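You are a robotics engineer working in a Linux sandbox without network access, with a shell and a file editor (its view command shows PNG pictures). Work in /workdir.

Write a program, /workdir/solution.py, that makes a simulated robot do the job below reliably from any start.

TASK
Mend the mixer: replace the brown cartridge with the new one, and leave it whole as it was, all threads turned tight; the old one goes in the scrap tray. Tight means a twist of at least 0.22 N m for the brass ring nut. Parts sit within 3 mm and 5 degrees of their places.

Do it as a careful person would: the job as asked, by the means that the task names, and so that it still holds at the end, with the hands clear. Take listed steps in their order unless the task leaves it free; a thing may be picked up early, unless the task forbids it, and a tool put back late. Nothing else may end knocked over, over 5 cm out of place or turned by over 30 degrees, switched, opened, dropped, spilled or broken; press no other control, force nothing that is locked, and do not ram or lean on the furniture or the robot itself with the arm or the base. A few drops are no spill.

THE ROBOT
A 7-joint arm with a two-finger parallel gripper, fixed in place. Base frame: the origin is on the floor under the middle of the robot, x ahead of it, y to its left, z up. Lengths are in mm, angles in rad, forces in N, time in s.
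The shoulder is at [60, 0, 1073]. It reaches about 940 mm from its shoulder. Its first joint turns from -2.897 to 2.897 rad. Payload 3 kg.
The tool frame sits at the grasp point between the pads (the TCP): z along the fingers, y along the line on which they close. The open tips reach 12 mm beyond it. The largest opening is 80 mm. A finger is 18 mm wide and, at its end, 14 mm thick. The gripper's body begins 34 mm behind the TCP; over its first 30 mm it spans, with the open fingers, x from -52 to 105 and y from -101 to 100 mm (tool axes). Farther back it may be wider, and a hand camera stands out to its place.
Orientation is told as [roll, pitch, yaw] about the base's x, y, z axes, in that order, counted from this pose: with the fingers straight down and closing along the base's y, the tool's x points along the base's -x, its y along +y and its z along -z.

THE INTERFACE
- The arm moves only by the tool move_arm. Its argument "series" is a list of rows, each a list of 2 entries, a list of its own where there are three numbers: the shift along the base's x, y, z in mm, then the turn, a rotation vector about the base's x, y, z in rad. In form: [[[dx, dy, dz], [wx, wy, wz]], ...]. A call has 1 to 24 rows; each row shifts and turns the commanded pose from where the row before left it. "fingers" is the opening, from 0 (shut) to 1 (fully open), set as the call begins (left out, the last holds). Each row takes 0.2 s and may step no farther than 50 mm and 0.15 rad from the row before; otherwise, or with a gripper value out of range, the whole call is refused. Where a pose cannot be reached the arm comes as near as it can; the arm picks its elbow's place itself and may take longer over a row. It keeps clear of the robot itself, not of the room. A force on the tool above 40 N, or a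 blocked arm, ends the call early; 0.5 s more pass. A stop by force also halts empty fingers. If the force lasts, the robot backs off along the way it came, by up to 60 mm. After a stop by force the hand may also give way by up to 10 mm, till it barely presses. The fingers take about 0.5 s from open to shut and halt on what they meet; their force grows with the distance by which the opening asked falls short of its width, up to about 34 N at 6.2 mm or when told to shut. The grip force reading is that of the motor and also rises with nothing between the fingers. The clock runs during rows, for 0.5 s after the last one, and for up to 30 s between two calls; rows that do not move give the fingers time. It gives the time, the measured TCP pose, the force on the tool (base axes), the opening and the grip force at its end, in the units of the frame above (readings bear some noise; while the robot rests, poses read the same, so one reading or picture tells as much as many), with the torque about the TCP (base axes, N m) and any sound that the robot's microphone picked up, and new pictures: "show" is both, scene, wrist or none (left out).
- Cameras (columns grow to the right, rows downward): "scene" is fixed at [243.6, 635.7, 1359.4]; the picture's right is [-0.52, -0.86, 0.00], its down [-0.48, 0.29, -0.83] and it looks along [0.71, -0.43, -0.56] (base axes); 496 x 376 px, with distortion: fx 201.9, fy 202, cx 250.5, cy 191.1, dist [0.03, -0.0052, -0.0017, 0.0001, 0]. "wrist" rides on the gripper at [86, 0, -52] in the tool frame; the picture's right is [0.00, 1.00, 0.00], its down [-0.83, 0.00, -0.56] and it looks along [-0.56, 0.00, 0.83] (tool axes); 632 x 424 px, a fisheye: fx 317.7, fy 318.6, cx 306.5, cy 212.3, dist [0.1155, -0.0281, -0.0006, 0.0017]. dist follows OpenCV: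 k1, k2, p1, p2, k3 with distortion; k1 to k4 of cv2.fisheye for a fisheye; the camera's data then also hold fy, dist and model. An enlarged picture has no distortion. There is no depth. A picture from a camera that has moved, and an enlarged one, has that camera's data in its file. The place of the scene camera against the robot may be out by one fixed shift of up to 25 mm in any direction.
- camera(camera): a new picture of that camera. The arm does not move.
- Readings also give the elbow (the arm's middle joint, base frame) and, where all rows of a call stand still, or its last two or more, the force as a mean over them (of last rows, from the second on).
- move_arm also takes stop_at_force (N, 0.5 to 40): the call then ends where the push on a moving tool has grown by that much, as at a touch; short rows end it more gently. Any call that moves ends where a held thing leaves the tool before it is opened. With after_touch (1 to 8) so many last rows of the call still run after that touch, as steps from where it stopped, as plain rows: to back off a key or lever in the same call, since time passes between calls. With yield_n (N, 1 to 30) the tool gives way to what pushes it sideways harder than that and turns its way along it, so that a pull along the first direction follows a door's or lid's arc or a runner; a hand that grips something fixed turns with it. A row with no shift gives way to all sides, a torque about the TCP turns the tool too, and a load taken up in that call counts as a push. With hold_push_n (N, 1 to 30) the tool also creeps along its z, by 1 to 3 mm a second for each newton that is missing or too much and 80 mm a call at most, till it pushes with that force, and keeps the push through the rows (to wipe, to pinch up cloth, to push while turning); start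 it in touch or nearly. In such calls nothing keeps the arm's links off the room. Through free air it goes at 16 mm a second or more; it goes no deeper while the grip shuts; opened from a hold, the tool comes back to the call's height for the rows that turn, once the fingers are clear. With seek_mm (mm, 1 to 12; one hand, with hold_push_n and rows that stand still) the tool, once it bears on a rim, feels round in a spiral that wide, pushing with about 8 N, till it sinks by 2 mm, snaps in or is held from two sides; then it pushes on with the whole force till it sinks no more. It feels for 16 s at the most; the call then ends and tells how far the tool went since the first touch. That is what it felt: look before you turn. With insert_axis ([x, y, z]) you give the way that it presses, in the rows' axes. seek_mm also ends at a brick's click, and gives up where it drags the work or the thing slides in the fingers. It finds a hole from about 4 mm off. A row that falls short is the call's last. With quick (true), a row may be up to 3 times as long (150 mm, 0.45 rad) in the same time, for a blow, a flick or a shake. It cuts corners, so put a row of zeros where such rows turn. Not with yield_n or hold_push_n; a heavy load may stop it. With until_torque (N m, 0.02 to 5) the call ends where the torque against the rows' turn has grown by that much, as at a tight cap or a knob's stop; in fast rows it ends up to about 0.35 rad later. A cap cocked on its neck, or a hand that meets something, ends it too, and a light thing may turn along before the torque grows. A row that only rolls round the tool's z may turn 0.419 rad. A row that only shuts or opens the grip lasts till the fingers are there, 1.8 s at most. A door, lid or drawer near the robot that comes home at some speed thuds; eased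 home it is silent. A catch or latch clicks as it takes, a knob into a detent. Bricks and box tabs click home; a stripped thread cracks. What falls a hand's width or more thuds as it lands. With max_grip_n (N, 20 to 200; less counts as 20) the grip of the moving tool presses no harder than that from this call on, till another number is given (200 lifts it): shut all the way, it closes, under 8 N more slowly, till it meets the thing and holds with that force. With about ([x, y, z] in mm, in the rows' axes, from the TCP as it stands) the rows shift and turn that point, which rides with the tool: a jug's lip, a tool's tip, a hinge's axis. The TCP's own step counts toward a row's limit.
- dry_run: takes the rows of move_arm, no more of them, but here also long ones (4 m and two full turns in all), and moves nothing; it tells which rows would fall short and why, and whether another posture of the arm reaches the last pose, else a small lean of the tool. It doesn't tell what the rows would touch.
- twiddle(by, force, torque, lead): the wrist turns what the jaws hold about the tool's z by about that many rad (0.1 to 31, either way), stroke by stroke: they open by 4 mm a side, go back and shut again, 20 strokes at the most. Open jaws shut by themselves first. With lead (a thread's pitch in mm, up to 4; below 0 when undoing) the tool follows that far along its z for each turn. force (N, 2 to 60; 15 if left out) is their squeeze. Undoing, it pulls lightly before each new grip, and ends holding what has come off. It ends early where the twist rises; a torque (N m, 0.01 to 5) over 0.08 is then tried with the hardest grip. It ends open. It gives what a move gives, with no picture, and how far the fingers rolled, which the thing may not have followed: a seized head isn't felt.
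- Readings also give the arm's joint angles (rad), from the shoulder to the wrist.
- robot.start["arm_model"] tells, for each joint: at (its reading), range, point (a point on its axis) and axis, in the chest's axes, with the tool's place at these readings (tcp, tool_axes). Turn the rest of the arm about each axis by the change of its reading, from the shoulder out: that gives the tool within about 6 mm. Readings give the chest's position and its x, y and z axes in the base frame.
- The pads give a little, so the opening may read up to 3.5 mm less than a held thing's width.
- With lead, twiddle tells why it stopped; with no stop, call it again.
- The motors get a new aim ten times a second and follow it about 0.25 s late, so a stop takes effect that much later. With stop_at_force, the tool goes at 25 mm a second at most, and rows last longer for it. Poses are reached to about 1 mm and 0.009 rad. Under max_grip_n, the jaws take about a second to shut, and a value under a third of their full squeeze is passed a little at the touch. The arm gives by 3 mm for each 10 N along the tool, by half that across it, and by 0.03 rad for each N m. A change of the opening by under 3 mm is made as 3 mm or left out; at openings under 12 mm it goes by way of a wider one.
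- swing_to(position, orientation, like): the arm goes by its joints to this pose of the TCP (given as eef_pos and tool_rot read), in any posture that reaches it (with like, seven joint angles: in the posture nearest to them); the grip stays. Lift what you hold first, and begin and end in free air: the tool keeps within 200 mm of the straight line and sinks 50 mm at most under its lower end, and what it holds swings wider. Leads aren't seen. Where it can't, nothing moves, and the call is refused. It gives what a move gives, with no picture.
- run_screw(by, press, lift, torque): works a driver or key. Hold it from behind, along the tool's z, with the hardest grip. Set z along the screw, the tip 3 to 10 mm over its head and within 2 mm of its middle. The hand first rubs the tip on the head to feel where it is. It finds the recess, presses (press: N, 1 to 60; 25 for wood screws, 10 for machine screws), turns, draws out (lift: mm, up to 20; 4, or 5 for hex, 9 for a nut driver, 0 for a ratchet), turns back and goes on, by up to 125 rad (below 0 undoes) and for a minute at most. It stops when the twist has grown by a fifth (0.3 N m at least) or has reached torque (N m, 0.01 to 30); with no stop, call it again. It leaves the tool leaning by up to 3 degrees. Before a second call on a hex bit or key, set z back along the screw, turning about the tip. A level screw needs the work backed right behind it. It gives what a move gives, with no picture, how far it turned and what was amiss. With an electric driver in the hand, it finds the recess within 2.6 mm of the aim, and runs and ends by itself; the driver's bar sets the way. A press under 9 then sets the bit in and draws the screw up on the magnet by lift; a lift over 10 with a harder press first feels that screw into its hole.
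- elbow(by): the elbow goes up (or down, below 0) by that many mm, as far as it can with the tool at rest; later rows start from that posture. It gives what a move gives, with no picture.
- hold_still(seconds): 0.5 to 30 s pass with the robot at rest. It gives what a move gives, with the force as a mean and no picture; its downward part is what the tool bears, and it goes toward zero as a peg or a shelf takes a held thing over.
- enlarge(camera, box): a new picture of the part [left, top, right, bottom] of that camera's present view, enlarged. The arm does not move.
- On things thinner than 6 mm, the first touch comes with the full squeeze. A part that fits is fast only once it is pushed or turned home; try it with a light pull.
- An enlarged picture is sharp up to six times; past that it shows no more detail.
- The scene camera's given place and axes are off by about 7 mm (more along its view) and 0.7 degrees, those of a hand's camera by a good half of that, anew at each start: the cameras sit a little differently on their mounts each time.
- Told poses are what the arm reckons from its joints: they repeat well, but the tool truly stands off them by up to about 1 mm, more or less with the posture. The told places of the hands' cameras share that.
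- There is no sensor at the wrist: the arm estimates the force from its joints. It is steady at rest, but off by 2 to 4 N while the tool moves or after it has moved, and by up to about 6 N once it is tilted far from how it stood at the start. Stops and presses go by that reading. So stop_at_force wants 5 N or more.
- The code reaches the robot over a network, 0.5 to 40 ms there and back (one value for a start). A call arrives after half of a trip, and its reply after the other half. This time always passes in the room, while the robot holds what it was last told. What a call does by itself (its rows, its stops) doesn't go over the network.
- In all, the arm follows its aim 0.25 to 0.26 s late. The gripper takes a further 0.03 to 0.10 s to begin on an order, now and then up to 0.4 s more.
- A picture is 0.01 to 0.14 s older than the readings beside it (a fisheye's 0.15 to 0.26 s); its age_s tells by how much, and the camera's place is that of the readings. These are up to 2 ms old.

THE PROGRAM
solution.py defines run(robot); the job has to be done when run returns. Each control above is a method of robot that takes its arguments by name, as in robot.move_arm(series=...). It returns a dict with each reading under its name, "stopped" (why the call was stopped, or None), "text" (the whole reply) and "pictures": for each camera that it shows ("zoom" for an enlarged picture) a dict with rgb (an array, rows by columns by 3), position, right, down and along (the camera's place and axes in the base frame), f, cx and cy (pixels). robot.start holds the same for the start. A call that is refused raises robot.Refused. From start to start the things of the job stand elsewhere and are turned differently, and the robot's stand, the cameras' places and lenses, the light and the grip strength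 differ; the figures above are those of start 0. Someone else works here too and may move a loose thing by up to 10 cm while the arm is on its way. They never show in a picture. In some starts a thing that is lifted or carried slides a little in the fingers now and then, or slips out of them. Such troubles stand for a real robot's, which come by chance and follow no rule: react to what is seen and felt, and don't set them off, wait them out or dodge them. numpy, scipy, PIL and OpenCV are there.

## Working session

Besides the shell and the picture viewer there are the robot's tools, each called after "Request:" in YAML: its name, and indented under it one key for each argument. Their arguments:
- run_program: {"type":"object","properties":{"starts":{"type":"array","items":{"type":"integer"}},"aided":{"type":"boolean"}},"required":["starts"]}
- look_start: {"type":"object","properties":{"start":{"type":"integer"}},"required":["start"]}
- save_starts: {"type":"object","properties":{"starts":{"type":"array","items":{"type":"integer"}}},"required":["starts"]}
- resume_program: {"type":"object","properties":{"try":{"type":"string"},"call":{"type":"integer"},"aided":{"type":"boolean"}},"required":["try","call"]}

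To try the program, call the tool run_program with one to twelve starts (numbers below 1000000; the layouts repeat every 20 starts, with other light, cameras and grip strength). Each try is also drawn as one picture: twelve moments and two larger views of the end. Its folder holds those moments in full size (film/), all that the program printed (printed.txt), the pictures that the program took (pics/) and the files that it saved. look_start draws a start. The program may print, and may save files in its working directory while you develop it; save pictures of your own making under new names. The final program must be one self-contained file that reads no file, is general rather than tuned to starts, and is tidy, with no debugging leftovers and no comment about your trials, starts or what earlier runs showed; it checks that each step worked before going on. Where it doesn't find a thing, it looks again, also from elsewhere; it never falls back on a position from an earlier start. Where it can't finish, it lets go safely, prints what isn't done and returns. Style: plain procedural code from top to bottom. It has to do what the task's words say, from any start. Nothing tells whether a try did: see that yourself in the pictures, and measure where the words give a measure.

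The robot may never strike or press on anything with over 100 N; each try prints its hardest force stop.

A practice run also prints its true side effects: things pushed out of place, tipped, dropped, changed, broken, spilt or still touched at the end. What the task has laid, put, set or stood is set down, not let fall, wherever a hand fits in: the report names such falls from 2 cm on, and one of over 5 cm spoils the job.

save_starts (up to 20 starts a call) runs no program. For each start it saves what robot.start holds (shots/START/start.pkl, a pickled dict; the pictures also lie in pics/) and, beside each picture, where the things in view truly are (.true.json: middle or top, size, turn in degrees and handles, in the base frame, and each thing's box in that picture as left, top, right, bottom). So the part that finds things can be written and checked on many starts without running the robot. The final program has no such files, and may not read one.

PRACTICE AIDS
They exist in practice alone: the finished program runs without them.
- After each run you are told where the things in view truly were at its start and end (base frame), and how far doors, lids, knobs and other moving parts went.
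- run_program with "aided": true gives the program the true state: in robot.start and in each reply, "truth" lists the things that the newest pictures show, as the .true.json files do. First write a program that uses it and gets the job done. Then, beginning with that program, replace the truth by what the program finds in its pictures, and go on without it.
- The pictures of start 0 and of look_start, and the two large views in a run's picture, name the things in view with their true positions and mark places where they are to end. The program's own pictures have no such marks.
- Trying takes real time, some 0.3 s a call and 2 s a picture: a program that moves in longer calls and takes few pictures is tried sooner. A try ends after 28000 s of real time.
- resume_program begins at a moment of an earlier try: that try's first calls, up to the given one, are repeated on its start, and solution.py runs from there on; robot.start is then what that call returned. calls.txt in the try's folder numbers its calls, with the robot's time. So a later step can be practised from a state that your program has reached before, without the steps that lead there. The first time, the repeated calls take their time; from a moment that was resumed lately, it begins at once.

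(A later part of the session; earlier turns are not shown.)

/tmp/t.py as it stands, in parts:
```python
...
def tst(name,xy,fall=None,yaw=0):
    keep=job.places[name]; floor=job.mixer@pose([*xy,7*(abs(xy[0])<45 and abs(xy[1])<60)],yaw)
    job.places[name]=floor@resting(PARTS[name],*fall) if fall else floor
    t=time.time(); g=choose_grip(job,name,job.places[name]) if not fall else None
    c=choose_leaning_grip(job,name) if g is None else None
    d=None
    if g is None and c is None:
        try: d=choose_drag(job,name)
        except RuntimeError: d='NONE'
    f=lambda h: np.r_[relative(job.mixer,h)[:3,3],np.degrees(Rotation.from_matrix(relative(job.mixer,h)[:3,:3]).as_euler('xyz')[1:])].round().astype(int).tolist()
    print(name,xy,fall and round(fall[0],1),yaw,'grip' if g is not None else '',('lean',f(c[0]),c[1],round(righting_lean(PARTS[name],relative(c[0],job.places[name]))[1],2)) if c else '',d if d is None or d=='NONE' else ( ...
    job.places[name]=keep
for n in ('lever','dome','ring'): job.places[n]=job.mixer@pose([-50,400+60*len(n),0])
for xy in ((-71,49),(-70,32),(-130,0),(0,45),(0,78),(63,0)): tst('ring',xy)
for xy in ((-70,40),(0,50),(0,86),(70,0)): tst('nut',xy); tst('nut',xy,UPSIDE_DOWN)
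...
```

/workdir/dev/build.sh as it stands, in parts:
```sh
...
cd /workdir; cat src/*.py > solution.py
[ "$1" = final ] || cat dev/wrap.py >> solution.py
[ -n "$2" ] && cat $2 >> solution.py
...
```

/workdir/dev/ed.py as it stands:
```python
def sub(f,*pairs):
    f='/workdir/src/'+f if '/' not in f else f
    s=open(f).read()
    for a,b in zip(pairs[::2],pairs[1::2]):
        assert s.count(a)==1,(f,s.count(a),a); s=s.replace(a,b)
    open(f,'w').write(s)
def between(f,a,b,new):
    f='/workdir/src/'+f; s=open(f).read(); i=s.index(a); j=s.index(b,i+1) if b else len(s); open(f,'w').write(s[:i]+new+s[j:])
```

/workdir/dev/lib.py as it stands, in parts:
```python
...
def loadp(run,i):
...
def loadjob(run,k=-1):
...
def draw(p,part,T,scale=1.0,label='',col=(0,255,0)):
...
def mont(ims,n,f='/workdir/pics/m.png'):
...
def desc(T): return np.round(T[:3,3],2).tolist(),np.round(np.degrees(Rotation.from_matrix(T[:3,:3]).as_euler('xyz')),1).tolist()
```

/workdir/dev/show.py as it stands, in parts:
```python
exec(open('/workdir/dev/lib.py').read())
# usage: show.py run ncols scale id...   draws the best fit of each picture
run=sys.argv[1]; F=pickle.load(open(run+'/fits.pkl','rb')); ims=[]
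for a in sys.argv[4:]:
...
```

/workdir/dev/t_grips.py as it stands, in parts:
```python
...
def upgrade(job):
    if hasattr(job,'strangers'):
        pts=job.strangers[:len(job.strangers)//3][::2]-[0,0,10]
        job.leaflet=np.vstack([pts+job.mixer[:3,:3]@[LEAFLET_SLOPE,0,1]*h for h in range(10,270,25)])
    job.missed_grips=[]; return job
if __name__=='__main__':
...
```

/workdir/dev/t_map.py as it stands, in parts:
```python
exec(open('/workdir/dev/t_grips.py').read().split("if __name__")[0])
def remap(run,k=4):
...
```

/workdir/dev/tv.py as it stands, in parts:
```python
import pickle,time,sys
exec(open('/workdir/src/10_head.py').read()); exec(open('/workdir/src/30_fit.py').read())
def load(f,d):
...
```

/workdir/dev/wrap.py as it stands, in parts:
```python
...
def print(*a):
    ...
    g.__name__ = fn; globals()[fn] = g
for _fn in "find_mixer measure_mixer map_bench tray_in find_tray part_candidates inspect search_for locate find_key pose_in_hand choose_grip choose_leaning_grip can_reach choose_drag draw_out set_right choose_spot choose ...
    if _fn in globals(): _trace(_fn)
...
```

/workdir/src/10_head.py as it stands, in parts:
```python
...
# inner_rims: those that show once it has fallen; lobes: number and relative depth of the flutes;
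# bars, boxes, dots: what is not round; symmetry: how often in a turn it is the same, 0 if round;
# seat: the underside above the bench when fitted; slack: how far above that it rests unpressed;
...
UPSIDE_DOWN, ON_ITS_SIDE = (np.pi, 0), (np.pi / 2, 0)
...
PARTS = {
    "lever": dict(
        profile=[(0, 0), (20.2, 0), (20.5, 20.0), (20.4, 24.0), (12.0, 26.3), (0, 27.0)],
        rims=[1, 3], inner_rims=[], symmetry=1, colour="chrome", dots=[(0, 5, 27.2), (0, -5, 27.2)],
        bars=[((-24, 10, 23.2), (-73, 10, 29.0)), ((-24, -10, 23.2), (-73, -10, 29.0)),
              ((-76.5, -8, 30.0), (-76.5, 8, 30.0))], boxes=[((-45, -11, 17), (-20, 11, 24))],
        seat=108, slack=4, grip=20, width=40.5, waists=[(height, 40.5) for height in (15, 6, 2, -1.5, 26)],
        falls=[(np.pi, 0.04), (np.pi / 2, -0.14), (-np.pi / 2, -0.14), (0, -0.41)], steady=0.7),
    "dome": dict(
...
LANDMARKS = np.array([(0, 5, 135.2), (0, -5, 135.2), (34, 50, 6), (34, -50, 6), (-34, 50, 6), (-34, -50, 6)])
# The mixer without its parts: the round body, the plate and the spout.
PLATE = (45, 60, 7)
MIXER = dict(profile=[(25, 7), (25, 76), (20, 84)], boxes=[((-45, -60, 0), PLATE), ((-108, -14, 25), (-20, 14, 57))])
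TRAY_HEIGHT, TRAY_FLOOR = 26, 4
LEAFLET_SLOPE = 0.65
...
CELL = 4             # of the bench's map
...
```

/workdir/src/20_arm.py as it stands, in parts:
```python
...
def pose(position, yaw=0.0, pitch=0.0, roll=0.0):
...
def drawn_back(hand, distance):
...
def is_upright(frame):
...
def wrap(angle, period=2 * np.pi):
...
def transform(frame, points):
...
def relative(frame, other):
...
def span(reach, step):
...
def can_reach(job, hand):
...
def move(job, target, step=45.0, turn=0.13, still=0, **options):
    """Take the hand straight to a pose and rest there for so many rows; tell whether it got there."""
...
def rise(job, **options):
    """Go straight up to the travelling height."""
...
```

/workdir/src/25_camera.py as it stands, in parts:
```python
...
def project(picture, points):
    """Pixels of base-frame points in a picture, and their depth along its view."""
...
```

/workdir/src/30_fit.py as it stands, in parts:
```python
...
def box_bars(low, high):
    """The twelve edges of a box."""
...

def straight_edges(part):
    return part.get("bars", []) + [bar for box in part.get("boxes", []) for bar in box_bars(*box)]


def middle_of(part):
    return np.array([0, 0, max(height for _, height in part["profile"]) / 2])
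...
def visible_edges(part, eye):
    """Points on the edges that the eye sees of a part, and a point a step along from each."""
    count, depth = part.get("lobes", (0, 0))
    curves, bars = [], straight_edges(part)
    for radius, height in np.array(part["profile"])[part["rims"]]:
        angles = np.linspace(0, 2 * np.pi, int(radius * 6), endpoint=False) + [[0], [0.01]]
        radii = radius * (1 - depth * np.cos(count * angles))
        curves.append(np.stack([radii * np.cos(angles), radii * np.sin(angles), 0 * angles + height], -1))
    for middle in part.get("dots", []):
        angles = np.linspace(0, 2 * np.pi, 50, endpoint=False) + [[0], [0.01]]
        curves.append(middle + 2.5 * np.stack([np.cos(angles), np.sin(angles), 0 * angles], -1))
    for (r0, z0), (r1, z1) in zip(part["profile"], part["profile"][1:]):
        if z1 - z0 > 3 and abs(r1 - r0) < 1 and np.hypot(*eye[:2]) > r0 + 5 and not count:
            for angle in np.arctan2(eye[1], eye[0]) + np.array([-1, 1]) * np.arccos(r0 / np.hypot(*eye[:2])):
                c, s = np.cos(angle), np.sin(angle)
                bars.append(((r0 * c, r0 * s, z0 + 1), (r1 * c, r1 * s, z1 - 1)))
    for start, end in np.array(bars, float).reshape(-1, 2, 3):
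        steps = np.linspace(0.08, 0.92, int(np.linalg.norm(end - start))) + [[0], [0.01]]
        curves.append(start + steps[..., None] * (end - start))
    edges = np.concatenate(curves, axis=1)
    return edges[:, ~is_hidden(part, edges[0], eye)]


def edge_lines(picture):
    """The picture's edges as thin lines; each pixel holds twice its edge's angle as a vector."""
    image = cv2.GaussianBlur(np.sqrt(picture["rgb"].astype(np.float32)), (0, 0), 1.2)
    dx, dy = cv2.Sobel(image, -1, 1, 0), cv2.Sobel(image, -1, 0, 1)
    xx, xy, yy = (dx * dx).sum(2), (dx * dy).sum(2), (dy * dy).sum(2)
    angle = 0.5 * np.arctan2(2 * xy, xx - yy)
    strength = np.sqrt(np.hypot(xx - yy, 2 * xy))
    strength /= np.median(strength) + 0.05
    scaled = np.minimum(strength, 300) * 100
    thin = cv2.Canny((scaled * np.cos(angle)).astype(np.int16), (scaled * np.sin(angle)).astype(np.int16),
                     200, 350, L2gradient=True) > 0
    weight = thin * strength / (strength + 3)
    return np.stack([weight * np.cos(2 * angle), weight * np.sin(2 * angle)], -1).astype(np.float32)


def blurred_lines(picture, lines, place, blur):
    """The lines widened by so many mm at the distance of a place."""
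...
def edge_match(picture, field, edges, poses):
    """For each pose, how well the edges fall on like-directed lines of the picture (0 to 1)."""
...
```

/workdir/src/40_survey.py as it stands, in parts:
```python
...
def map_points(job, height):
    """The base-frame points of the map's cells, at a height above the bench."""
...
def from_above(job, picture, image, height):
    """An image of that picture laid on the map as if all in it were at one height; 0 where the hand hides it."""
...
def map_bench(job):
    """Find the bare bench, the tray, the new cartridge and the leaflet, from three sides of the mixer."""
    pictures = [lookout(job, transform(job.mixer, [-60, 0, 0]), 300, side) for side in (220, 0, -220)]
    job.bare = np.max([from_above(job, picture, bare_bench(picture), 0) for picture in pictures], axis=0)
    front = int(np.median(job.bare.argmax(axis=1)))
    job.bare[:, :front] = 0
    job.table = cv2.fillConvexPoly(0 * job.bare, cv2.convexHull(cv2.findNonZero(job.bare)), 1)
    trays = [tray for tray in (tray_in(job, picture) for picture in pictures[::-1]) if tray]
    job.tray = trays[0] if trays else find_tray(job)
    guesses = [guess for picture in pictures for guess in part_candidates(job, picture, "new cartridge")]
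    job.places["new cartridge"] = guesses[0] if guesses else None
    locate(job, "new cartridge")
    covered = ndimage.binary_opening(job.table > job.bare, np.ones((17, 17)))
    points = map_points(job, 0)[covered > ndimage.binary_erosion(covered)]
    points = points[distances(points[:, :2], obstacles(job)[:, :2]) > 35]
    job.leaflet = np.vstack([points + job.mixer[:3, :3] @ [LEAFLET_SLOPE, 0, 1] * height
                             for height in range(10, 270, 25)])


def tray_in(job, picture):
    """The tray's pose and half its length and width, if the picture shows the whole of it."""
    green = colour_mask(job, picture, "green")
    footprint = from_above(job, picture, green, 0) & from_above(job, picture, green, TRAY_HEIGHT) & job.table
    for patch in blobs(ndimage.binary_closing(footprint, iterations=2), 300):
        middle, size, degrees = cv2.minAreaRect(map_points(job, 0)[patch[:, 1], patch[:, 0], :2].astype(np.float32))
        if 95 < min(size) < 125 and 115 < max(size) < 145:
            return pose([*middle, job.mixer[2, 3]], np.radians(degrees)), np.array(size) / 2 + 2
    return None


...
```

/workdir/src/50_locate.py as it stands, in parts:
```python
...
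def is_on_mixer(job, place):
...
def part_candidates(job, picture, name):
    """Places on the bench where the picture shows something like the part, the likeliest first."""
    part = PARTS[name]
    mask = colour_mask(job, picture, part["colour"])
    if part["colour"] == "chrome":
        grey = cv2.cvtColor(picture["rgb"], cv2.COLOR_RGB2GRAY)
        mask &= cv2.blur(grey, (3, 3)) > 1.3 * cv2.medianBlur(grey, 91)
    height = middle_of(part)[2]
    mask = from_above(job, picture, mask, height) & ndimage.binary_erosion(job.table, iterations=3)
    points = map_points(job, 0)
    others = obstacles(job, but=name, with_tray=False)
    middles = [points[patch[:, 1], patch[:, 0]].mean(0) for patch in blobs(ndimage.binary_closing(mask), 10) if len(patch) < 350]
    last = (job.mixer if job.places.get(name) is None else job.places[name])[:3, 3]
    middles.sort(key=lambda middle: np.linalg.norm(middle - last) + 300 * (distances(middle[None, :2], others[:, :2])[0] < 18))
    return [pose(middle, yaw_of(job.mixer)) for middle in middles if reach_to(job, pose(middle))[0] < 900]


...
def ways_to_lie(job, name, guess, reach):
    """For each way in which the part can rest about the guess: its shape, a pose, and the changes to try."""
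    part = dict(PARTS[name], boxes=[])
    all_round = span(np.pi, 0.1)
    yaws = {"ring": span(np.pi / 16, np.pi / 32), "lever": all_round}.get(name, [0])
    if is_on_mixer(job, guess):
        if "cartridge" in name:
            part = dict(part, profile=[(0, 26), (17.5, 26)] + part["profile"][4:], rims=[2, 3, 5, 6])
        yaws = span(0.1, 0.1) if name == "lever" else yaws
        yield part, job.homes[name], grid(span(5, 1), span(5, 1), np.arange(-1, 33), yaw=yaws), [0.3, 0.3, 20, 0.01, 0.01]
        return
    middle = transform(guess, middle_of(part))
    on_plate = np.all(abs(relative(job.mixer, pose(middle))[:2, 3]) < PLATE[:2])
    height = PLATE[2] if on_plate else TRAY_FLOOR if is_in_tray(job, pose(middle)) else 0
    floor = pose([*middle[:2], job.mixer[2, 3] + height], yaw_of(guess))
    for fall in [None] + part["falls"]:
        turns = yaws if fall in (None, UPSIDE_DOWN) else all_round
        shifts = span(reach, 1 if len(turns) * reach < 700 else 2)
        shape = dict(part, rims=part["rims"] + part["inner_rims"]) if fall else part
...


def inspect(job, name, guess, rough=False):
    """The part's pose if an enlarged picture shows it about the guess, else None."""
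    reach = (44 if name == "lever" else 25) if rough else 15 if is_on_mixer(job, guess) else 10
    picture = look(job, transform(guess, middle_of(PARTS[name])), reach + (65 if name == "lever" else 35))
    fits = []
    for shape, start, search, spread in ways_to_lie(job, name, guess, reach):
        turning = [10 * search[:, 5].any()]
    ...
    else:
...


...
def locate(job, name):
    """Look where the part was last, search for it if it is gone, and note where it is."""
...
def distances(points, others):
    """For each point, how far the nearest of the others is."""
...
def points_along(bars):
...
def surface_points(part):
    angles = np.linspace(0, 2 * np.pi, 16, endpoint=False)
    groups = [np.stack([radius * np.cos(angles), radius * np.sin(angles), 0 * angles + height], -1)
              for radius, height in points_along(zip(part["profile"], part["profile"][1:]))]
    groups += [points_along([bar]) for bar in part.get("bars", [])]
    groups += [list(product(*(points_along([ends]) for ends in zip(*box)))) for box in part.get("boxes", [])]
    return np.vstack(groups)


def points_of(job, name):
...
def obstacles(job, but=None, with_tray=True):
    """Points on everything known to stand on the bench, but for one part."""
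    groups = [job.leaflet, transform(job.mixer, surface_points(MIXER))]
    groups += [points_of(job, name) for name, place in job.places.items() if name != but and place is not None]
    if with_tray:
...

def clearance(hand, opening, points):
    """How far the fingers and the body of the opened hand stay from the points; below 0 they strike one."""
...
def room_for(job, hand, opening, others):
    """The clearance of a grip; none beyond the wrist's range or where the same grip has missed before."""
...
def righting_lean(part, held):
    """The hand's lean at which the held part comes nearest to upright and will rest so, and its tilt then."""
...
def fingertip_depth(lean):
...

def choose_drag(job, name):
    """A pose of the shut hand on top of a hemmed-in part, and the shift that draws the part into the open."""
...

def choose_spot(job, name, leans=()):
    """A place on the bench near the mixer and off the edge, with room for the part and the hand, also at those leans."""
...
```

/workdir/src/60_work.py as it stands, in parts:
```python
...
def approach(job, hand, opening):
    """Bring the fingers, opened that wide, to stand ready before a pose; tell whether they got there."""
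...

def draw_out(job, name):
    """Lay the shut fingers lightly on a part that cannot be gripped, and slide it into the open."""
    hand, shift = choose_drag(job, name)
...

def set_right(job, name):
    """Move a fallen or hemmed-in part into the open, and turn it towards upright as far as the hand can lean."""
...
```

View /tmp/m.png

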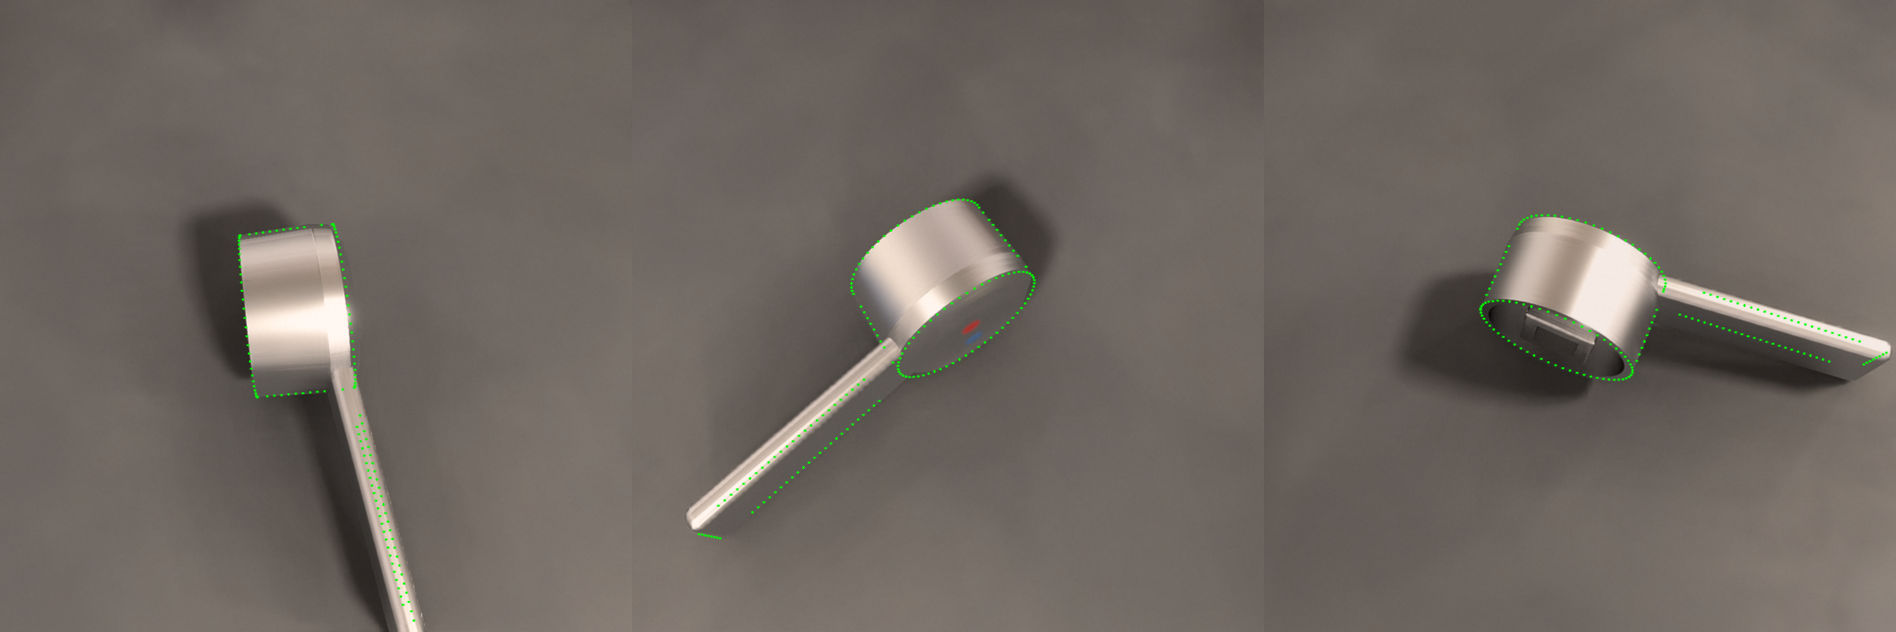

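```bash
cd /workdir && cp -r src dev/keep/src_028 && python - <<'EOF'
import sys; sys.path.insert(0,'dev')
from ed import *
sub('10_head.py','''        profile=[(0, 0), (20.2, 0), (20.5, 20.0), (20.4, 24.0), (12.0, 26.3), (0, 27.0)],
        rims=[1, 3], inner_rims=[], symmetry=1, colour="chrome", dots=[(0, 5, 27.2), (0, -5, 27.2)],
        bars=[((-24, 10, 23.2), (-73, 10, 29.0)), ((-24, -10, 23.2), (-73, -10, 29.0)),
              ((-76.5, -8, 30.0), (-76.5, 8, 30.0))], boxes=[((-45, -11, 17), (-20, 11, 24))],
''','''        profile=[(0, 0), (20.2, 0), (20.5, 20.0), (20.4, 24.0), (12.0, 26.3), (0, 27.0)],
        rims=[1, 3], inner_rims=[], symmetry=1, colour="chrome", dots=[(0, 5, 27.2), (0, -5, 27.2)],
        handle=((-20, 0, 22.2), (-77, 0, 29.0), (0, 7.6, 0), 2.5),
''',"# bars, boxes, dots: what is not round;","# boxes, dots, handle (ends, half its flat width, radius of its edges): what is not round;\n#")
sub('30_fit.py','''def straight_edges(part):
    return part.get("bars", []) + [bar for box in part.get("boxes", []) for bar in box_bars(*box)]


''','',
'''    curves, bars = [], straight_edges(part)
''','''    curves, bars = [], [bar for box in part.get("boxes", []) for bar in box_bars(*box)]
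''',
'''    for middle in part.get("dots", []):
        angles = np.linspace(0, 2 * np.pi, 50, endpoint=False) + [[0], [0.01]]
        curves.append(middle + 2.5 * np.stack([np.cos(angles), np.sin(angles), 0 * angles], -1))
''','''    for middle in part.get("dots", []) if eye[2] > np.hypot(*eye[:2]) else []:
        angles = np.linspace(0, 2 * np.pi, 50, endpoint=False) + [[0], [0.01]]
        curves.append(middle + 2.5 * np.stack([np.cos(angles), np.sin(angles), 0 * angles], -1))
    if "handle" in part:
        root, tip, flat, rounding = map(np.array, part["handle"])
        outwards = np.cross(tip - root, eye - root)
        edge = flat * np.sign(outwards[1]) + rounding * outwards / np.linalg.norm(outwards)
        bars += [(root + edge, tip + edge), (root - edge, tip - edge), (tip - edge, tip + edge)]
''')
sub('50_locate.py','''    groups += [points_along([bar]) for bar in part.get("bars", [])]
''','''    if "handle" in part:
        root, tip, flat, rounding = map(np.array, part["handle"])
        offsets = [side * (flat + [0, rounding, 0]) + [0, 0, up * rounding] for side in (-1, 0, 1) for up in (-1, 1)]
        groups.append(points_along((root + offset, tip + offset) for offset in offsets))
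''')
EOF
grep -h "fit p.* lever" runs/028_start50/log.txt | awk '{print $2,$NF}' | sort -k1,1 -k2,2nr | awk '!s[$1]++' | head -12 | tr '\n' ' '
cat > /tmp/lv.py <<'EOF'
exec(open('/workdir/dev/lib.py').read())
G=[]
def grp(run,idl,T=None):
    job=loadjob(run,0); F=pickle.load(open(run+'/fits.pkl','rb'))
    if T is None: T=max((f for f in F if f['id']==idl[0] and f['spread'][0]!=9),key=lambda f:f['match'])['place']
    P=[loadp(run,i) for i in idl]; G.append(dict(P=P,T=T,L=[edge_lines(p) for p in P],M=job.mixer))
grp('runs/028_start50',(82,96,183,185),pickle.load(open('/tmp/T.pkl','rb')))
grp('runs/028_start50',(45,43)); grp('runs/028_start50',(62,60))
for run in ('runs/023_start30','runs/023_start33','runs/022_start22'):
    F=pickle.load(open(run+'/fits.pkl','rb'))
    for f in F:
        if f['name']=='lever' and f['match']>0.4: grp(run,(f['id'],),f['place'])
print(len(G))
base=dict(PARTS['lever'])
def mk(h): return dict(base,handle=((-20,0,h[0]),(-h[4],0,h[1]),(0,h[2],0),h[3]))
def sc(g,T,pt): return np.mean([edge_match(p,f,visible_edges(pt,relative(T,p['frame'])[:3,3]),T[None])[0] for p,f in zip(g['P'],g['F'])])
def fitg(g,pt):
    E=[visible_edges(pt,relative(g['T'],p['frame'])[:3,3]) for p in g['P']]
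    up=is_upright(g['T']); m=np.array([1,1,0,1,0,0] if up else [1]*6)
    mv=lambda x: g['T']@pose((x*m)[:3],*((x*m)[3:]/40))
    r=minimize(lambda x: -np.mean([edge_match(p,f,e,mv(x)[None])[0] for p,f,e in zip(g['P'],g['F'],E)]),np.zeros(6),method='Powell',options=dict(maxfev=250)); g['T']=mv(r.x)
h=np.array([22.2,29,7.6,2.5,77.])
for blur in (0.6,0.35,0.25,0.25):
    for g in G: g['F']=[blurred_lines(p,l,g['T'],blur) for p,l in zip(g['P'],g['L'])]; fitg(g,mk(h))
    r=minimize(lambda h: -sum(sc(g,g['T'],mk(h))*len(g['P']) for g in G),h,method='Powell',options=dict(maxfev=120)); h=r.x
    print(blur,h.round(2),[round(sc(g,g['T'],mk(h)),2) for g in G],flush=True)
for g in G[:3]: print(desc(relative(g['M'],g['T'])))
mont([draw(G[k]['P'][j],mk(h),G[k]['T'],0.75) for k,j in ((0,0),(0,2),(0,3),(1,0),(3,0),(4,0))],3,'/tmp/m.png')
EOF
OMP_NUM_THREADS=1 python /tmp/lv.py
```

```text
p043 0.61 p045 0.64 p060 0.59 p062 0.73 p082 0.50 p086 0.47 p088 0.54 p092 0.48 p096 0.49 p098 0.44 p100 0.34 p103 0.43 17
0.6 [22.11 28.62  7.78  2.49 76.39] [np.float64(0.62), np.float64(0.9), np.float64(0.81), np.float64(0.58), np.float64(0.78), np.float64(0.53), np.float64(0.66), np.float64(0.57), np.float64(0.78), np.float64(0.47), np.float64(0.49), np.float64(0.51), np.float64(0.68), np.float64(0.53), np.float64(0.74), np.float64(0.48), np.float64(0.58)]
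0.35 [21.93 28.73  7.89  2.49 76.3 ] [np.float64(0.47), np.float64(0.8), np.float64(0.66), np.float64(0.44), np.float64(0.71), np.float64(0.4), np.float64(0.56), np.float64(0.45), np.float64(0.72), np.float64(0.38), np.float64(0.4), np.float64(0.4), np.float64(0.57), np.float64(0.41), np.float64(0.7), np.float64(0.39), np.float64(0.49)]
0.25 [21.93 28.76  7.99  2.49 76.3 ] [np.float64(0.41), np.float64(0.77), np.float64(0.54), np.float64(0.35), np.float64(0.67), np.float64(0.35), np.float64(0.59), np.float64(0.39), np.float64(0.67), np.float64(0.33), np.float64(0.34), np.float64(0.33), np.float64(0.56), np.float64(0.39), np.float64(0.67), np.float64(0.34), np.float64(0.49)]
0.25 [21.9  28.77  8.04  2.46 76.29] [np.float64(0.42), np.float64(0.77), np.float64(0.54), np.float64(0.36), np.float64(0.68), np.float64(0.35), np.float64(0.61), np.float64(0.4), np.float64(0.67), np.float64(0.33), np.float64(0.35), np.float64(0.33), np.float64(0.58), np.float64(0.4), np.float64(0.68), np.float64(0.33), np.float64(0.51)]
([-3.96, 239.48, 19.24], [84.4, -8.1, 5.6])
([-79.32, -89.58, 27.21], [-179.9, 4.1, -14.5])
([1.09, 240.25, 27.7], [179.6, 3.0, 8.3])
```

View /tmp/m.png

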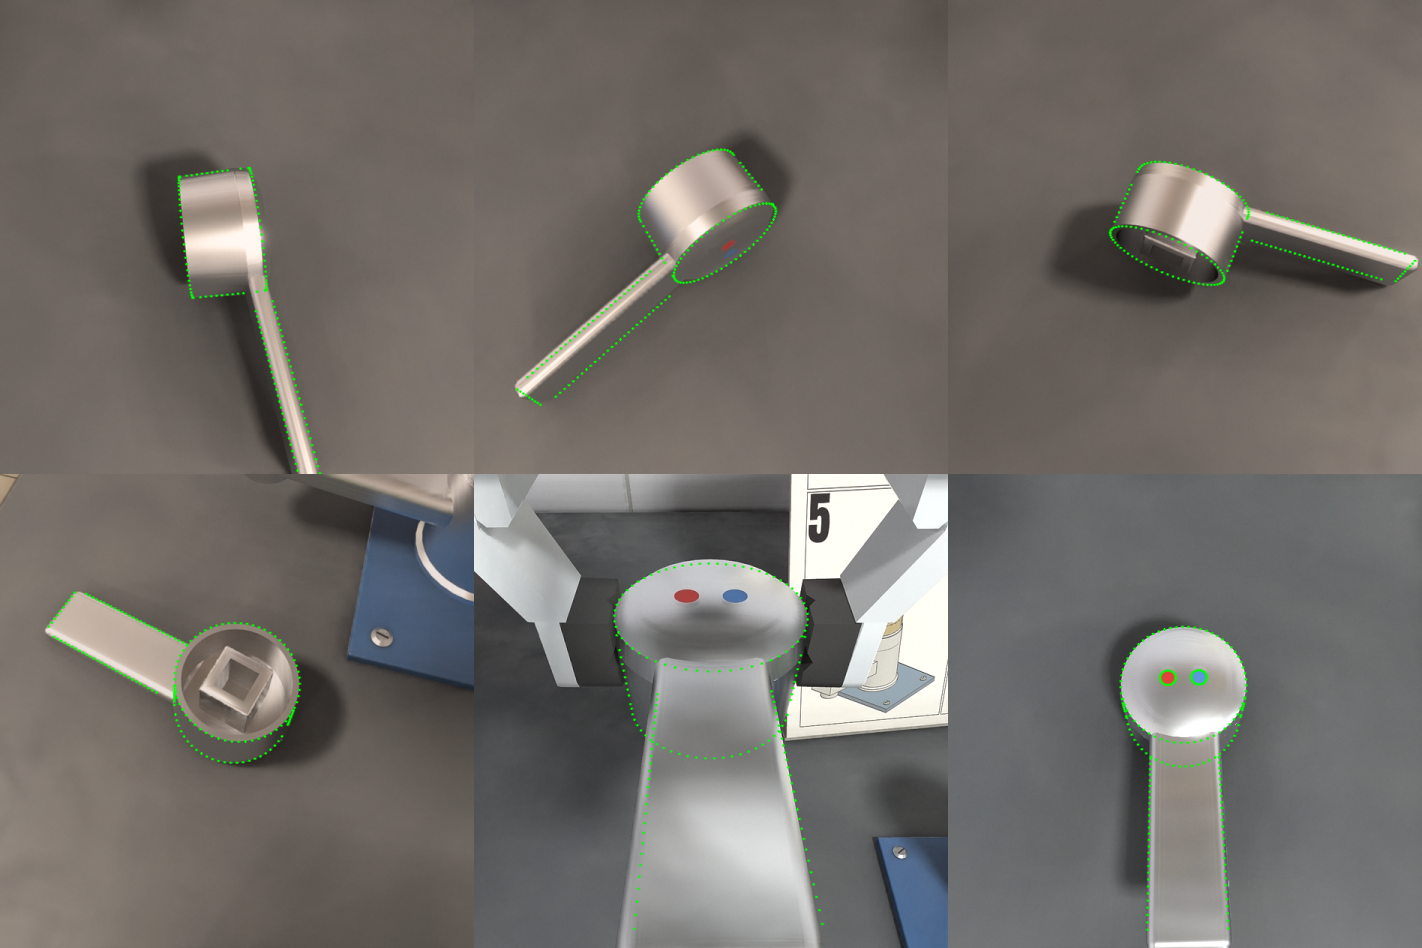

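```bash
cd /workdir && python - <<'EOF'
import sys; sys.path.insert(0,'dev')
from ed import *
sub('30_fit.py','''if eye[2] > np.hypot(*eye[:2]) else []:''','''if eye[2] - 27 > 0.2 * np.hypot(*eye[:2]) else []:''')
s=open('/tmp/lv.py').read()
s=s.replace("def mk(h): return dict(base,handle=((-20,0,h[0]),(-h[4],0,h[1]),(0,h[2],0),h[3]))","def mk(h): return dict(base,handle=((-20,0,h[0]),(-h[4],0,h[1]),(0,h[2],0),h[3]),profile=[(0,0),(h[5],h[9]),(h[6],20),(h[7],h[8]),(12,26.3),(0,27)])")
s=s.replace("h=np.array([22.2,29,7.6,2.5,77.])","h=np.array([21.9,28.8,8,2.5,76.3,20.2,20.5,20.4,24,0])").replace("maxfev=120","maxfev=300").replace("round(sc(g,g['T'],mk(h)),2)","round(float(sc(g,g['T'],mk(h))),2)").replace("(0.6,0.35,0.25,0.25)","(0.8,0.6,0.5,0.35,0.25,0.25)")
s=s.replace("m=np.array([1,1,0,1,0,0] if up else [1]*6)","m=np.array([1,1,0,1,0,0] if up and g['P'][0]['opening']>70 else [1]*6)")
open('/tmp/lv.py','w').write(s)
EOF
OMP_NUM_THREADS=1 python /tmp/lv.py
```

```text
17
0.8 [22.25 28.64  8.    2.5  76.21 19.96 20.55 20.3  24.04  0.28] [0.7, 0.96, 0.93, 0.67, 0.83, 0.66, 0.74, 0.66, 0.82, 0.61, 0.61, 0.61, 0.75, 0.64, 0.8, 0.59, 0.66]
0.6 [22.44 28.69  8.    2.5  76.02 19.96 42.14 20.33 24.07  0.44] [0.63, 1.0, 0.9, 0.72, 0.87, 0.71, 0.79, 0.7, 0.85, 0.66, 0.66, 0.64, 0.79, 0.69, 0.84, 0.62, 0.7]
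0.5 [22.36 28.67  8.01  2.57 75.96 19.99 43.16 20.33 24.08  0.54] [0.61, 1.0, 0.86, 0.71, 0.85, 0.7, 0.78, 0.69, 0.83, 0.65, 0.65, 0.62, 0.78, 0.68, 0.82, 0.61, 0.69]
0.35 [22.34 28.67  8.    2.58 75.96 20.   42.53 20.33 24.08  0.64] [0.53, 0.96, 0.78, 0.66, 0.8, 0.66, 0.72, 0.65, 0.78, 0.61, 0.62, 0.59, 0.71, 0.64, 0.79, 0.56, 0.62]
0.25 [22.34 28.67  8.    2.58 75.96 20.   45.95 20.33 24.01  0.65] [0.47, 0.92, 0.69, 0.6, 0.76, 0.61, 0.71, 0.59, 0.74, 0.57, 0.58, 0.55, 0.7, 0.58, 0.75, 0.5, 0.62]
0.25 [22.35 28.67  7.99  2.58 75.95 20.   46.97 20.34 24.01  0.65] [0.47, 0.92, 0.7, 0.6, 0.77, 0.61, 0.71, 0.6, 0.74, 0.57, 0.57, 0.55, 0.7, 0.59, 0.75, 0.5, 0.61]
([-4.39, 240.45, 20.69], [86.5, -8.1, 5.3])
([-79.36, -89.7, 28.05], [-179.7, 3.8, -14.4])
([0.84, 239.92, 29.21], [179.7, 4.0, 9.0])
```

View /tmp/m.png

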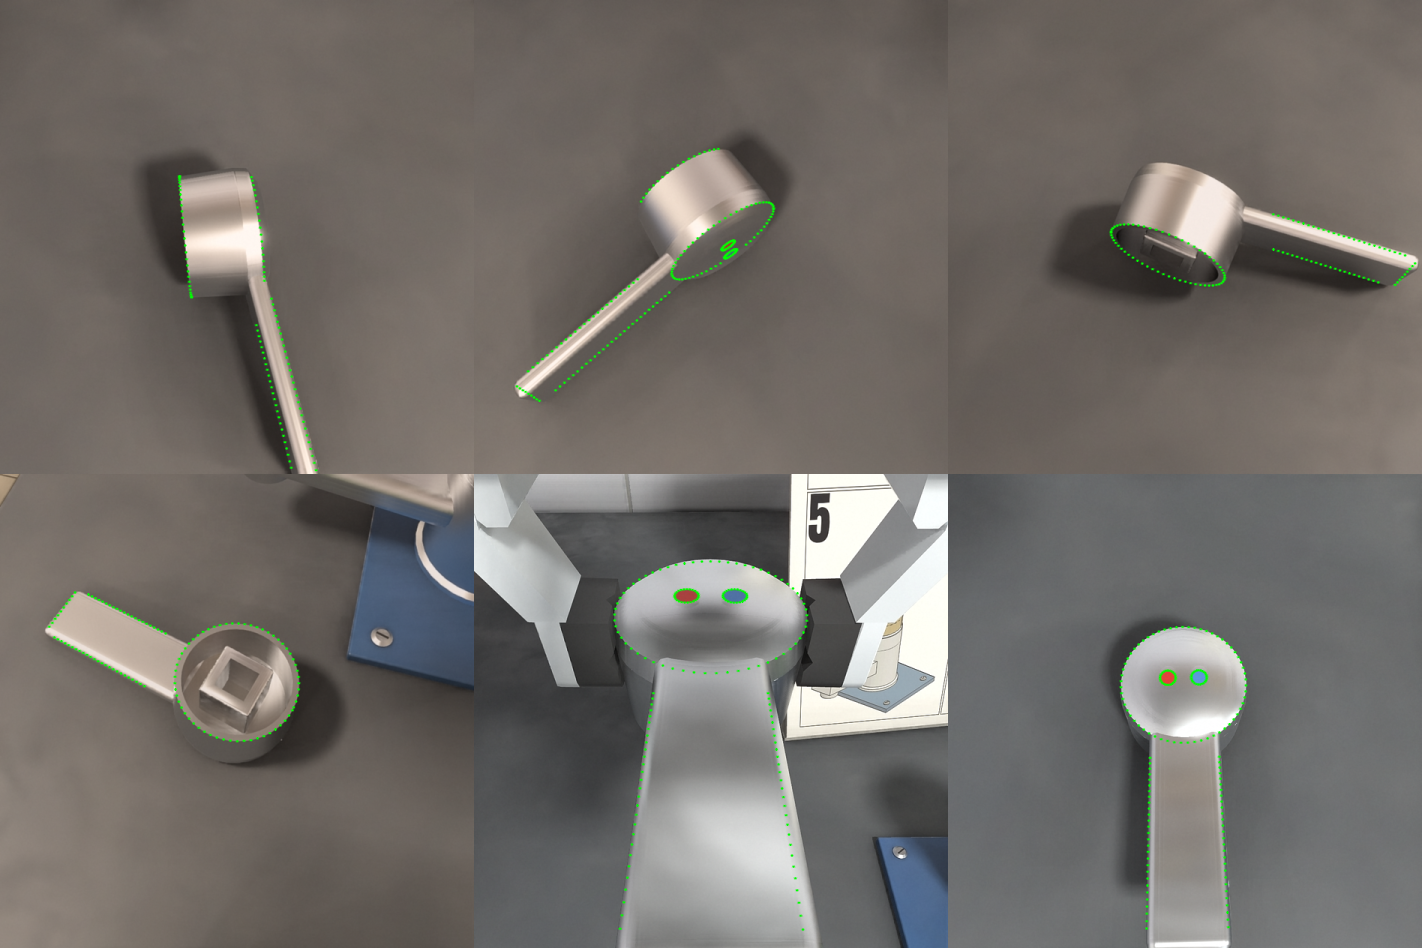

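```bash
cd /workdir && python - <<'EOF'
import sys; sys.path.insert(0,'dev')
from ed import *
sub('10_head.py','profile=[(0, 0), (20.2, 0), (20.5, 20.0), (20.4, 24.0), (12.0, 26.3), (0, 27.0)],','profile=[(0, 0), (20.1, 0.3), (20.5, 20.0), (20.4, 24.0), (12.0, 26.3), (0, 27.0)],',
 'handle=((-20, 0, 22.2), (-77, 0, 29.0), (0, 7.6, 0), 2.5)','handle=((-20, 0, 22.3), (-76, 0, 28.7), (0, 8, 0), 2.55)',
 'falls=[(np.pi, 0.04), (np.pi / 2, -0.14), (-np.pi / 2, -0.14), (0, -0.41)]','falls=[(np.pi, 0.06), (1.51, -0.14), (-1.51, -0.14), (0, -0.35)]')
sub('30_fit.py','''    for middle in part.get("dots", []) if eye[2] - 27 > 0.2 * np.hypot(*eye[:2]) else []:
        angles = np.linspace(0, 2 * np.pi, 50, endpoint=False) + [[0], [0.01]]
        curves.append(middle + 2.5 * np.stack([np.cos(angles), np.sin(angles), 0 * angles], -1))
''','''    for middle in part.get("dots", []):
        if eye[2] - middle[2] > 0.2 * np.hypot(*eye[:2]):
            angles = np.linspace(0, 2 * np.pi, 50, endpoint=False) + [[0], [0.01]]
            curves.append(middle + 2.5 * np.stack([np.cos(angles), np.sin(angles), 0 * angles], -1))
''',
'''    weight = thin * strength / (strength + 3)
''','''    weight = thin * strength / (strength + 3) * picture.get("heeded", 1)
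''')
sub('50_locate.py','''def inspect(job, name, guess, rough=False):
''','''def beside_mixer(job, picture, name):
    """1 where the picture shows neither the mixer's body, nor its spout, nor another part on it."""
    mask = np.ones(picture["rgb"].shape[:2], np.uint8)
    shapes = [transform(job.mixer, surface_points(shape)) for shape in (BODY, SPOUT)]
    shapes += [points_of(job, other) for other, place in job.places.items()
               if other != name and place is not None and is_on_mixer(job, place)]
    for points in shapes:
        cv2.fillConvexPoly(mask, cv2.convexHull(project(picture, points)[0].astype(np.int32)), 0)
    return mask


def inspect(job, name, guess, rough=False):
''','''    fits = []
    for shape, start''','''    if not is_on_mixer(job, guess):
        picture["heeded"] = beside_mixer(job, picture, name)
    fits = []
    for shape, start''',
'''    mask = from_above(job, picture, mask, height) & ndimage.binary_erosion(job.table, iterations=3)
''','''    mask = from_above(job, picture, mask * beside_mixer(job, picture, name), height)
    mask &= ndimage.binary_erosion(job.table > job.under_leaflet, iterations=3)
''',
'''    angles = np.linspace(0, 2 * np.pi, 16, endpoint=False)
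    groups = [np.stack([radius * np.cos(angles), radius * np.sin(angles), 0 * angles + height], -1)
              for radius, height in points_along(zip(part["profile"], part["profile"][1:]))]
''','''    angles, profile = np.linspace(0, 2 * np.pi, 16, endpoint=False), part.get("profile", [])
    groups = [np.stack([radius * np.cos(angles), radius * np.sin(angles), 0 * angles + height], -1)
              for ends in zip(profile, profile[1:]) for radius, height in points_along([ends])]
''',
'''    groups = [job.leaflet, transform(job.mixer, surface_points(MIXER))]
''','''    groups = [job.leaflet] + [transform(job.mixer, surface_points(shape)) for shape in (BODY, SPOUT, PLATE)]
''',
'''    on_plate = np.all(abs(relative(job.mixer, pose(middle))[:2, 3]) < PLATE[:2])
    height = PLATE[2] if''','''    on_plate = np.all(abs(relative(job.mixer, pose(middle))[:2, 3]) < PLATE_CORNER[:2])
    height = PLATE_CORNER[2] if''')
sub('10_head.py','''# The mixer without its parts: the round body, the plate and the spout.
PLATE = (45, 60, 7)
MIXER = dict(profile=[(25, 7), (25, 76), (20, 84)], boxes=[((-45, -60, 0), PLATE), ((-108, -14, 25), (-20, 14, 57))])
''','''# The mixer without its parts.
BODY = dict(profile=[(25, 7), (25, 76), (20, 84)])
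SPOUT = dict(boxes=[((-108, -14, 25), (-20, 14, 57))])
PLATE_CORNER = (45, 60, 7)
PLATE = dict(boxes=[((-45, -60, 0), PLATE_CORNER)])
''')
between('40_survey.py','''    guesses = [guess for picture in pictures''','''def tray_in(''','''    covered = ndimage.binary_opening(job.table > job.bare, np.ones((17, 17)))
    cells = map_points(job, 0)
    job.under_leaflet = covered & (distances(cells, obstacles(job)) > 55)
    guesses = [guess for picture in pictures for guess in part_candidates(job, picture, "new cartridge")]
    job.places["new cartridge"] = guesses[0] if guesses else None
    locate(job, "new cartridge")
    points = cells[covered > ndimage.binary_erosion(covered)]
    points = points[distances(points[:, :2], obstacles(job)[:, :2]) > 35]
    job.leaflet = np.vstack([points + job.mixer[:3, :3] @ [LEAFLET_SLOPE, 0, 1] * height
                             for height in range(10, 270, 25)])


''')
between('50_locate.py','def choose_drag(','def choose_spot(','''def choose_push(job, name):
    """A pose of the shut hand beside a hemmed-in part, and the shift that pushes the part into the open."""
    own, others = points_of(job, name), obstacles(job, but=name)
    middle, low, high = transform(job.places[name], middle_of(PARTS[name])), own[:, 2].min(), own[:, 2].max()
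    others = others[np.linalg.norm(others - middle, axis=1) < 300]
    nearest_other = KDTree(np.vstack([others[others[:, 2] > low + 2], map_points(job, 0)[job.table == 0]]))
    ways = [pose([*middle[:2], 0], turn) for turn in span(np.pi, np.pi / 8)[1:]]
    ways.sort(key=lambda way: -sum(np.sqrt(nearest_other.query(own + k * way[:3, 0])[0].min()) for k in range(8, 70, 8)))
    tips, leans = (low + 3, low + 9, (low + 2 * high) / 3), (0, -0.3, 0.3, -0.6, 0.6, 0.9)
    for way, aside, tip, lean, heading in product(ways[:9], (0, -8, 8), tips, leans, span(np.pi, np.pi / 8)[1:]):
        hands = [way @ pose([along, aside, tip + fingertip_depth(lean)], heading, lean) for along in range(-90, 20, 5)]
        if tip > high - 3 or room_for(job, hands[-1], 0, others) < 1:
            continue
        first = next((index for index, hand in enumerate(hands) if clearance(hand, 0, own) < 2), 0)
        if first and all(room_for(job, hand, 0, others) > 1 for hand in hands[first - 1:first + 9:3]):
            if can_reach(job, hands[first - 1]):
                return hands[first - 1], 45 * way[:3, 0]
    raise RuntimeError(f"the {name} lies where the hand cannot get at it")


''')
between('60_work.py','def draw_out(','def set_right(','''def push_out(job, name):
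    """Push a part that cannot be gripped into the open with the shut fingers."""
    hand, shift = choose_push(job, name)
    if approach(job, hand, 0) and move(job, hand, step=5, still=1, stop_at_force=10):
        move(job, pose(shift) @ hand, step=4, stop_at_force=12)
        job.places[name] = pose(0.85 * (job.aim[:3, 3] - hand[:3, 3])) @ job.places[name]
        move(job, pose(-0.1 * shift) @ job.aim, step=4)
    job.missed_grips.append(hand)
    move(job, drawn_back(job.aim, 40), step=8)
    rise(job)


''')
sub('60_work.py','draw_out(job, name)\n        return','push_out(job, name)\n        return')
sub('dev/wrap.py'.join(['/workdir/','']),'choose_drag draw_out','choose_push push_out')
EOF
grep -n "PLATE\|MIXER\|under_leaflet" src/*.py dev/*.py | cut -c1-150
```

```text
src/10_head.py:65:PLATE_CORNER = (45, 60, 7)
src/10_head.py:66:PLATE = dict(boxes=[((-45, -60, 0), PLATE_CORNER)])
src/40_survey.py:148:    job.under_leaflet = covered & (distances(cells, obstacles(job)) > 55)
src/50_locate.py:22:    mask &= ndimage.binary_erosion(job.table > job.under_leaflet, iterations=3)
src/50_locate.py:50:    on_plate = np.all(abs(relative(job.mixer, pose(middle))[:2, 3]) < PLATE_CORNER[:2])
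src/50_locate.py:51:    height = PLATE_CORNER[2] if on_plate else TRAY_FLOOR if is_in_tray(job, pose(middle)) else 0
src/50_locate.py:217:    groups = [job.leaflet] + [transform(job.mixer, surface_points(shape)) for shape in (BODY, SPOUT, PLATE)]
```

```bash
cd /workdir && python - <<'EOF'
import sys; sys.path.insert(0,'dev')
from ed import *
sub('40_survey.py','''    job.under_leaflet = covered & (distances(cells, obstacles(job)) > 55)
''','''    job.under_leaflet = covered & (span(400, CELL) > 70) & (distances(cells, obstacles(job)) > 60)
''')
sub('50_locate.py','''        hands = [way @ pose([along, aside, tip + fingertip_depth(lean)], heading, lean) for along in range(-90, 20, 5)]
        if tip > high - 3 or room_for(job, hands[-1], 0, others) < 1:
            continue
''','''        midway = way @ pose([-15, aside, tip + fingertip_depth(lean)], heading, lean)
        if tip > high - 3 or room_for(job, midway, 0, others) < 1:
            continue
        hands = [pose(along * way[:3, 0]) @ midway for along in range(-90, 50, 5)]
''')
s=open('dev/t_grips.py').read().replace("job.missed_grips=[]; return job","job.missed_grips=[]; job.under_leaflet=getattr(job,'under_leaflet',0*job.table); return job"); open('dev/t_grips.py','w').write(s)
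s=open('/tmp/t.py').read().replace('choose_drag','choose_push').replace("'drag'","'push'").replace("round(righting_lean(PARTS[name],relative(c[0],job.places[name]))[1],2)","round(float(righting_lean(PARTS[name],relative(c[0],job.places[name]))[1]),2)")
s=s.replace("for xy in ((-71,49),","tst('ring',(-110,-27),ON_ITS_SIDE); tst('ring',(-40,-34))\nfor xy in ((-71,49),(-60,10),(-95,0),")
open('dev/t_plan.py','w').write(s)
EOF
OMP_NUM_THREADS=1 python dev/t_plan.py; nproc
```

```text
ring (-110, -27) 1.6 0   ('push', [-129, -2, 18, -34, 0], array([ 17., -42.,   0.])) 0.7
ring (-40, -34) None 0   NONE 2.8
ring (-71, 49) None 0  ('lean', [-71, 49, 17, 43, 135], 32.7, 0.0) None 0.9
ring (-60, 10) None 0   NONE 2.8
ring (-95, 0) None 0   NONE 2.6
ring (-70, 32) None 0   NONE 2.9
ring (-130, 0) None 0  ('lean', [-130, 0, 17, -26, -6], 32.7, 0.0) None 0.9
ring (0, 45) None 0  ('lean', [0, 45, 24, 52, 90], 32.7, 0.0) None 0.9
ring (0, 78) None 0  ('lean', [0, 78, 16, -9, -90], 32.7, 0.0) None 0.9
ring (63, 0) None 0   NONE 3.1
nut (-70, 40) None 0  ('lean', [-70, 40, 23, -35, -79], 47.3, 0.0) None 1.7
nut (-70, 40) 3.1 0   ('push', [-25, 40, 24, -34, -68], array([-45.,   0.,   0.])) 2.6
nut (0, 50) None 0  ('lean', [0, 50, 30, -35, -73], 47.3, 0.0) None 1.8
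nut (0, 50) 3.1 0  ('lean', [0, 50, 24, -35, -84], 47.3, 1.62) None 1.7
nut (0, 86) None 0 grip  None 0.0
nut (0, 86) 3.1 0  ('lean', [0, 86, 17, -35, -79], 47.3, 1.62) None 1.8
nut (70, 0) None 0   NONE 4.8
nut (70, 0) 3.1 0   NONE 4.8
dome (-75, 42) None 0  ('lean', [-75, 42, 25, -26, -73], 51.3, 0.0) None 1.7
dome (-75, 42) 1.6 0   ('push', [-30, 42, 50, -34, -90], array([-45.,   0.,   0.])) 1.4
dome (0, 53) None 0  ('lean', [0, 53, 32, -35, -79], 51.3, 0.0) None 1.6
dome (0, 53) 1.6 0  ('lean', [0, 52, 34, 52, 90], 51.3, 1.57) None 0.1
dome (72, 0) None 0   NONE 4.7
dome (72, 0) 1.6 0   NONE 3.2
lever (0, 250) 3.1 0  ('lean', [1, 250, 25, -35, 90], 40.5, 1.62) None 0.1
lever (0, 250) 1.5 0  ('lean', [0, 257, 20, -9, 90], 40.5, 0.45) None 0.1
lever (0, 250) -1.5 0  ('lean', [0, 243, 20, -9, -90], 40.5, 0.45) None 0.1
lever (0, 250) 0 0  ('lean', [-1, 250, 21, 0, 6], 40.5, 0.0) None 0.4
lever (-70, 40) None 0   ('push', [-30, 40, 36, -34, -68], array([-45.,   0.,   0.])) 2.9
lever (0, 50) None -1.5   ('push', [-100, 50, 25, -34, -68], array([45., -0.,  0.])) 4.1
old cartridge (-73, 31) None 0 grip  None 0.0
old cartridge (0, 43) None 0 grip  None 0.0
old cartridge (-73, 31) None 0.7  ('lean', [-73, 31, 62, 0, -90], 12, 0.0) None 1.4
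old cartridge (0, 43) None 0.7  ('lean', [0, 43, 31, 52, 79], 35.5, 0.0) None 1.4
old cartridge (-75, 50) 1.6 0   ('push', [-45, 31, 38, 34, 112], array([-32.,  32.,   0.])) 0.8
old cartridge (0, 85) 1.6 0  ('lean', [0, 85, 18, 0, -90], 35.5, 1.57) None 0.1
old cartridge (-75, 50) 1.6 1.57   ('push', [-75, 28, 38, 34, 90], array([-17.,  42.,   0.])) 0.4
old cartridge (0, 85) 1.6 1.57   ('push', [0, 60, 38, -17, -90], array([ 0., 45.,  0.])) 0.2
old cartridge (-75, 50) 1.6 3.14  ('lean', [-75, 88, 18, -26, -90], 12, 0.2) None 0.1
old cartridge (0, 85) 1.6 3.14  ('lean', [0, 85, 18, -35, -90], 35.5, 0.05) None 0.1
2
```

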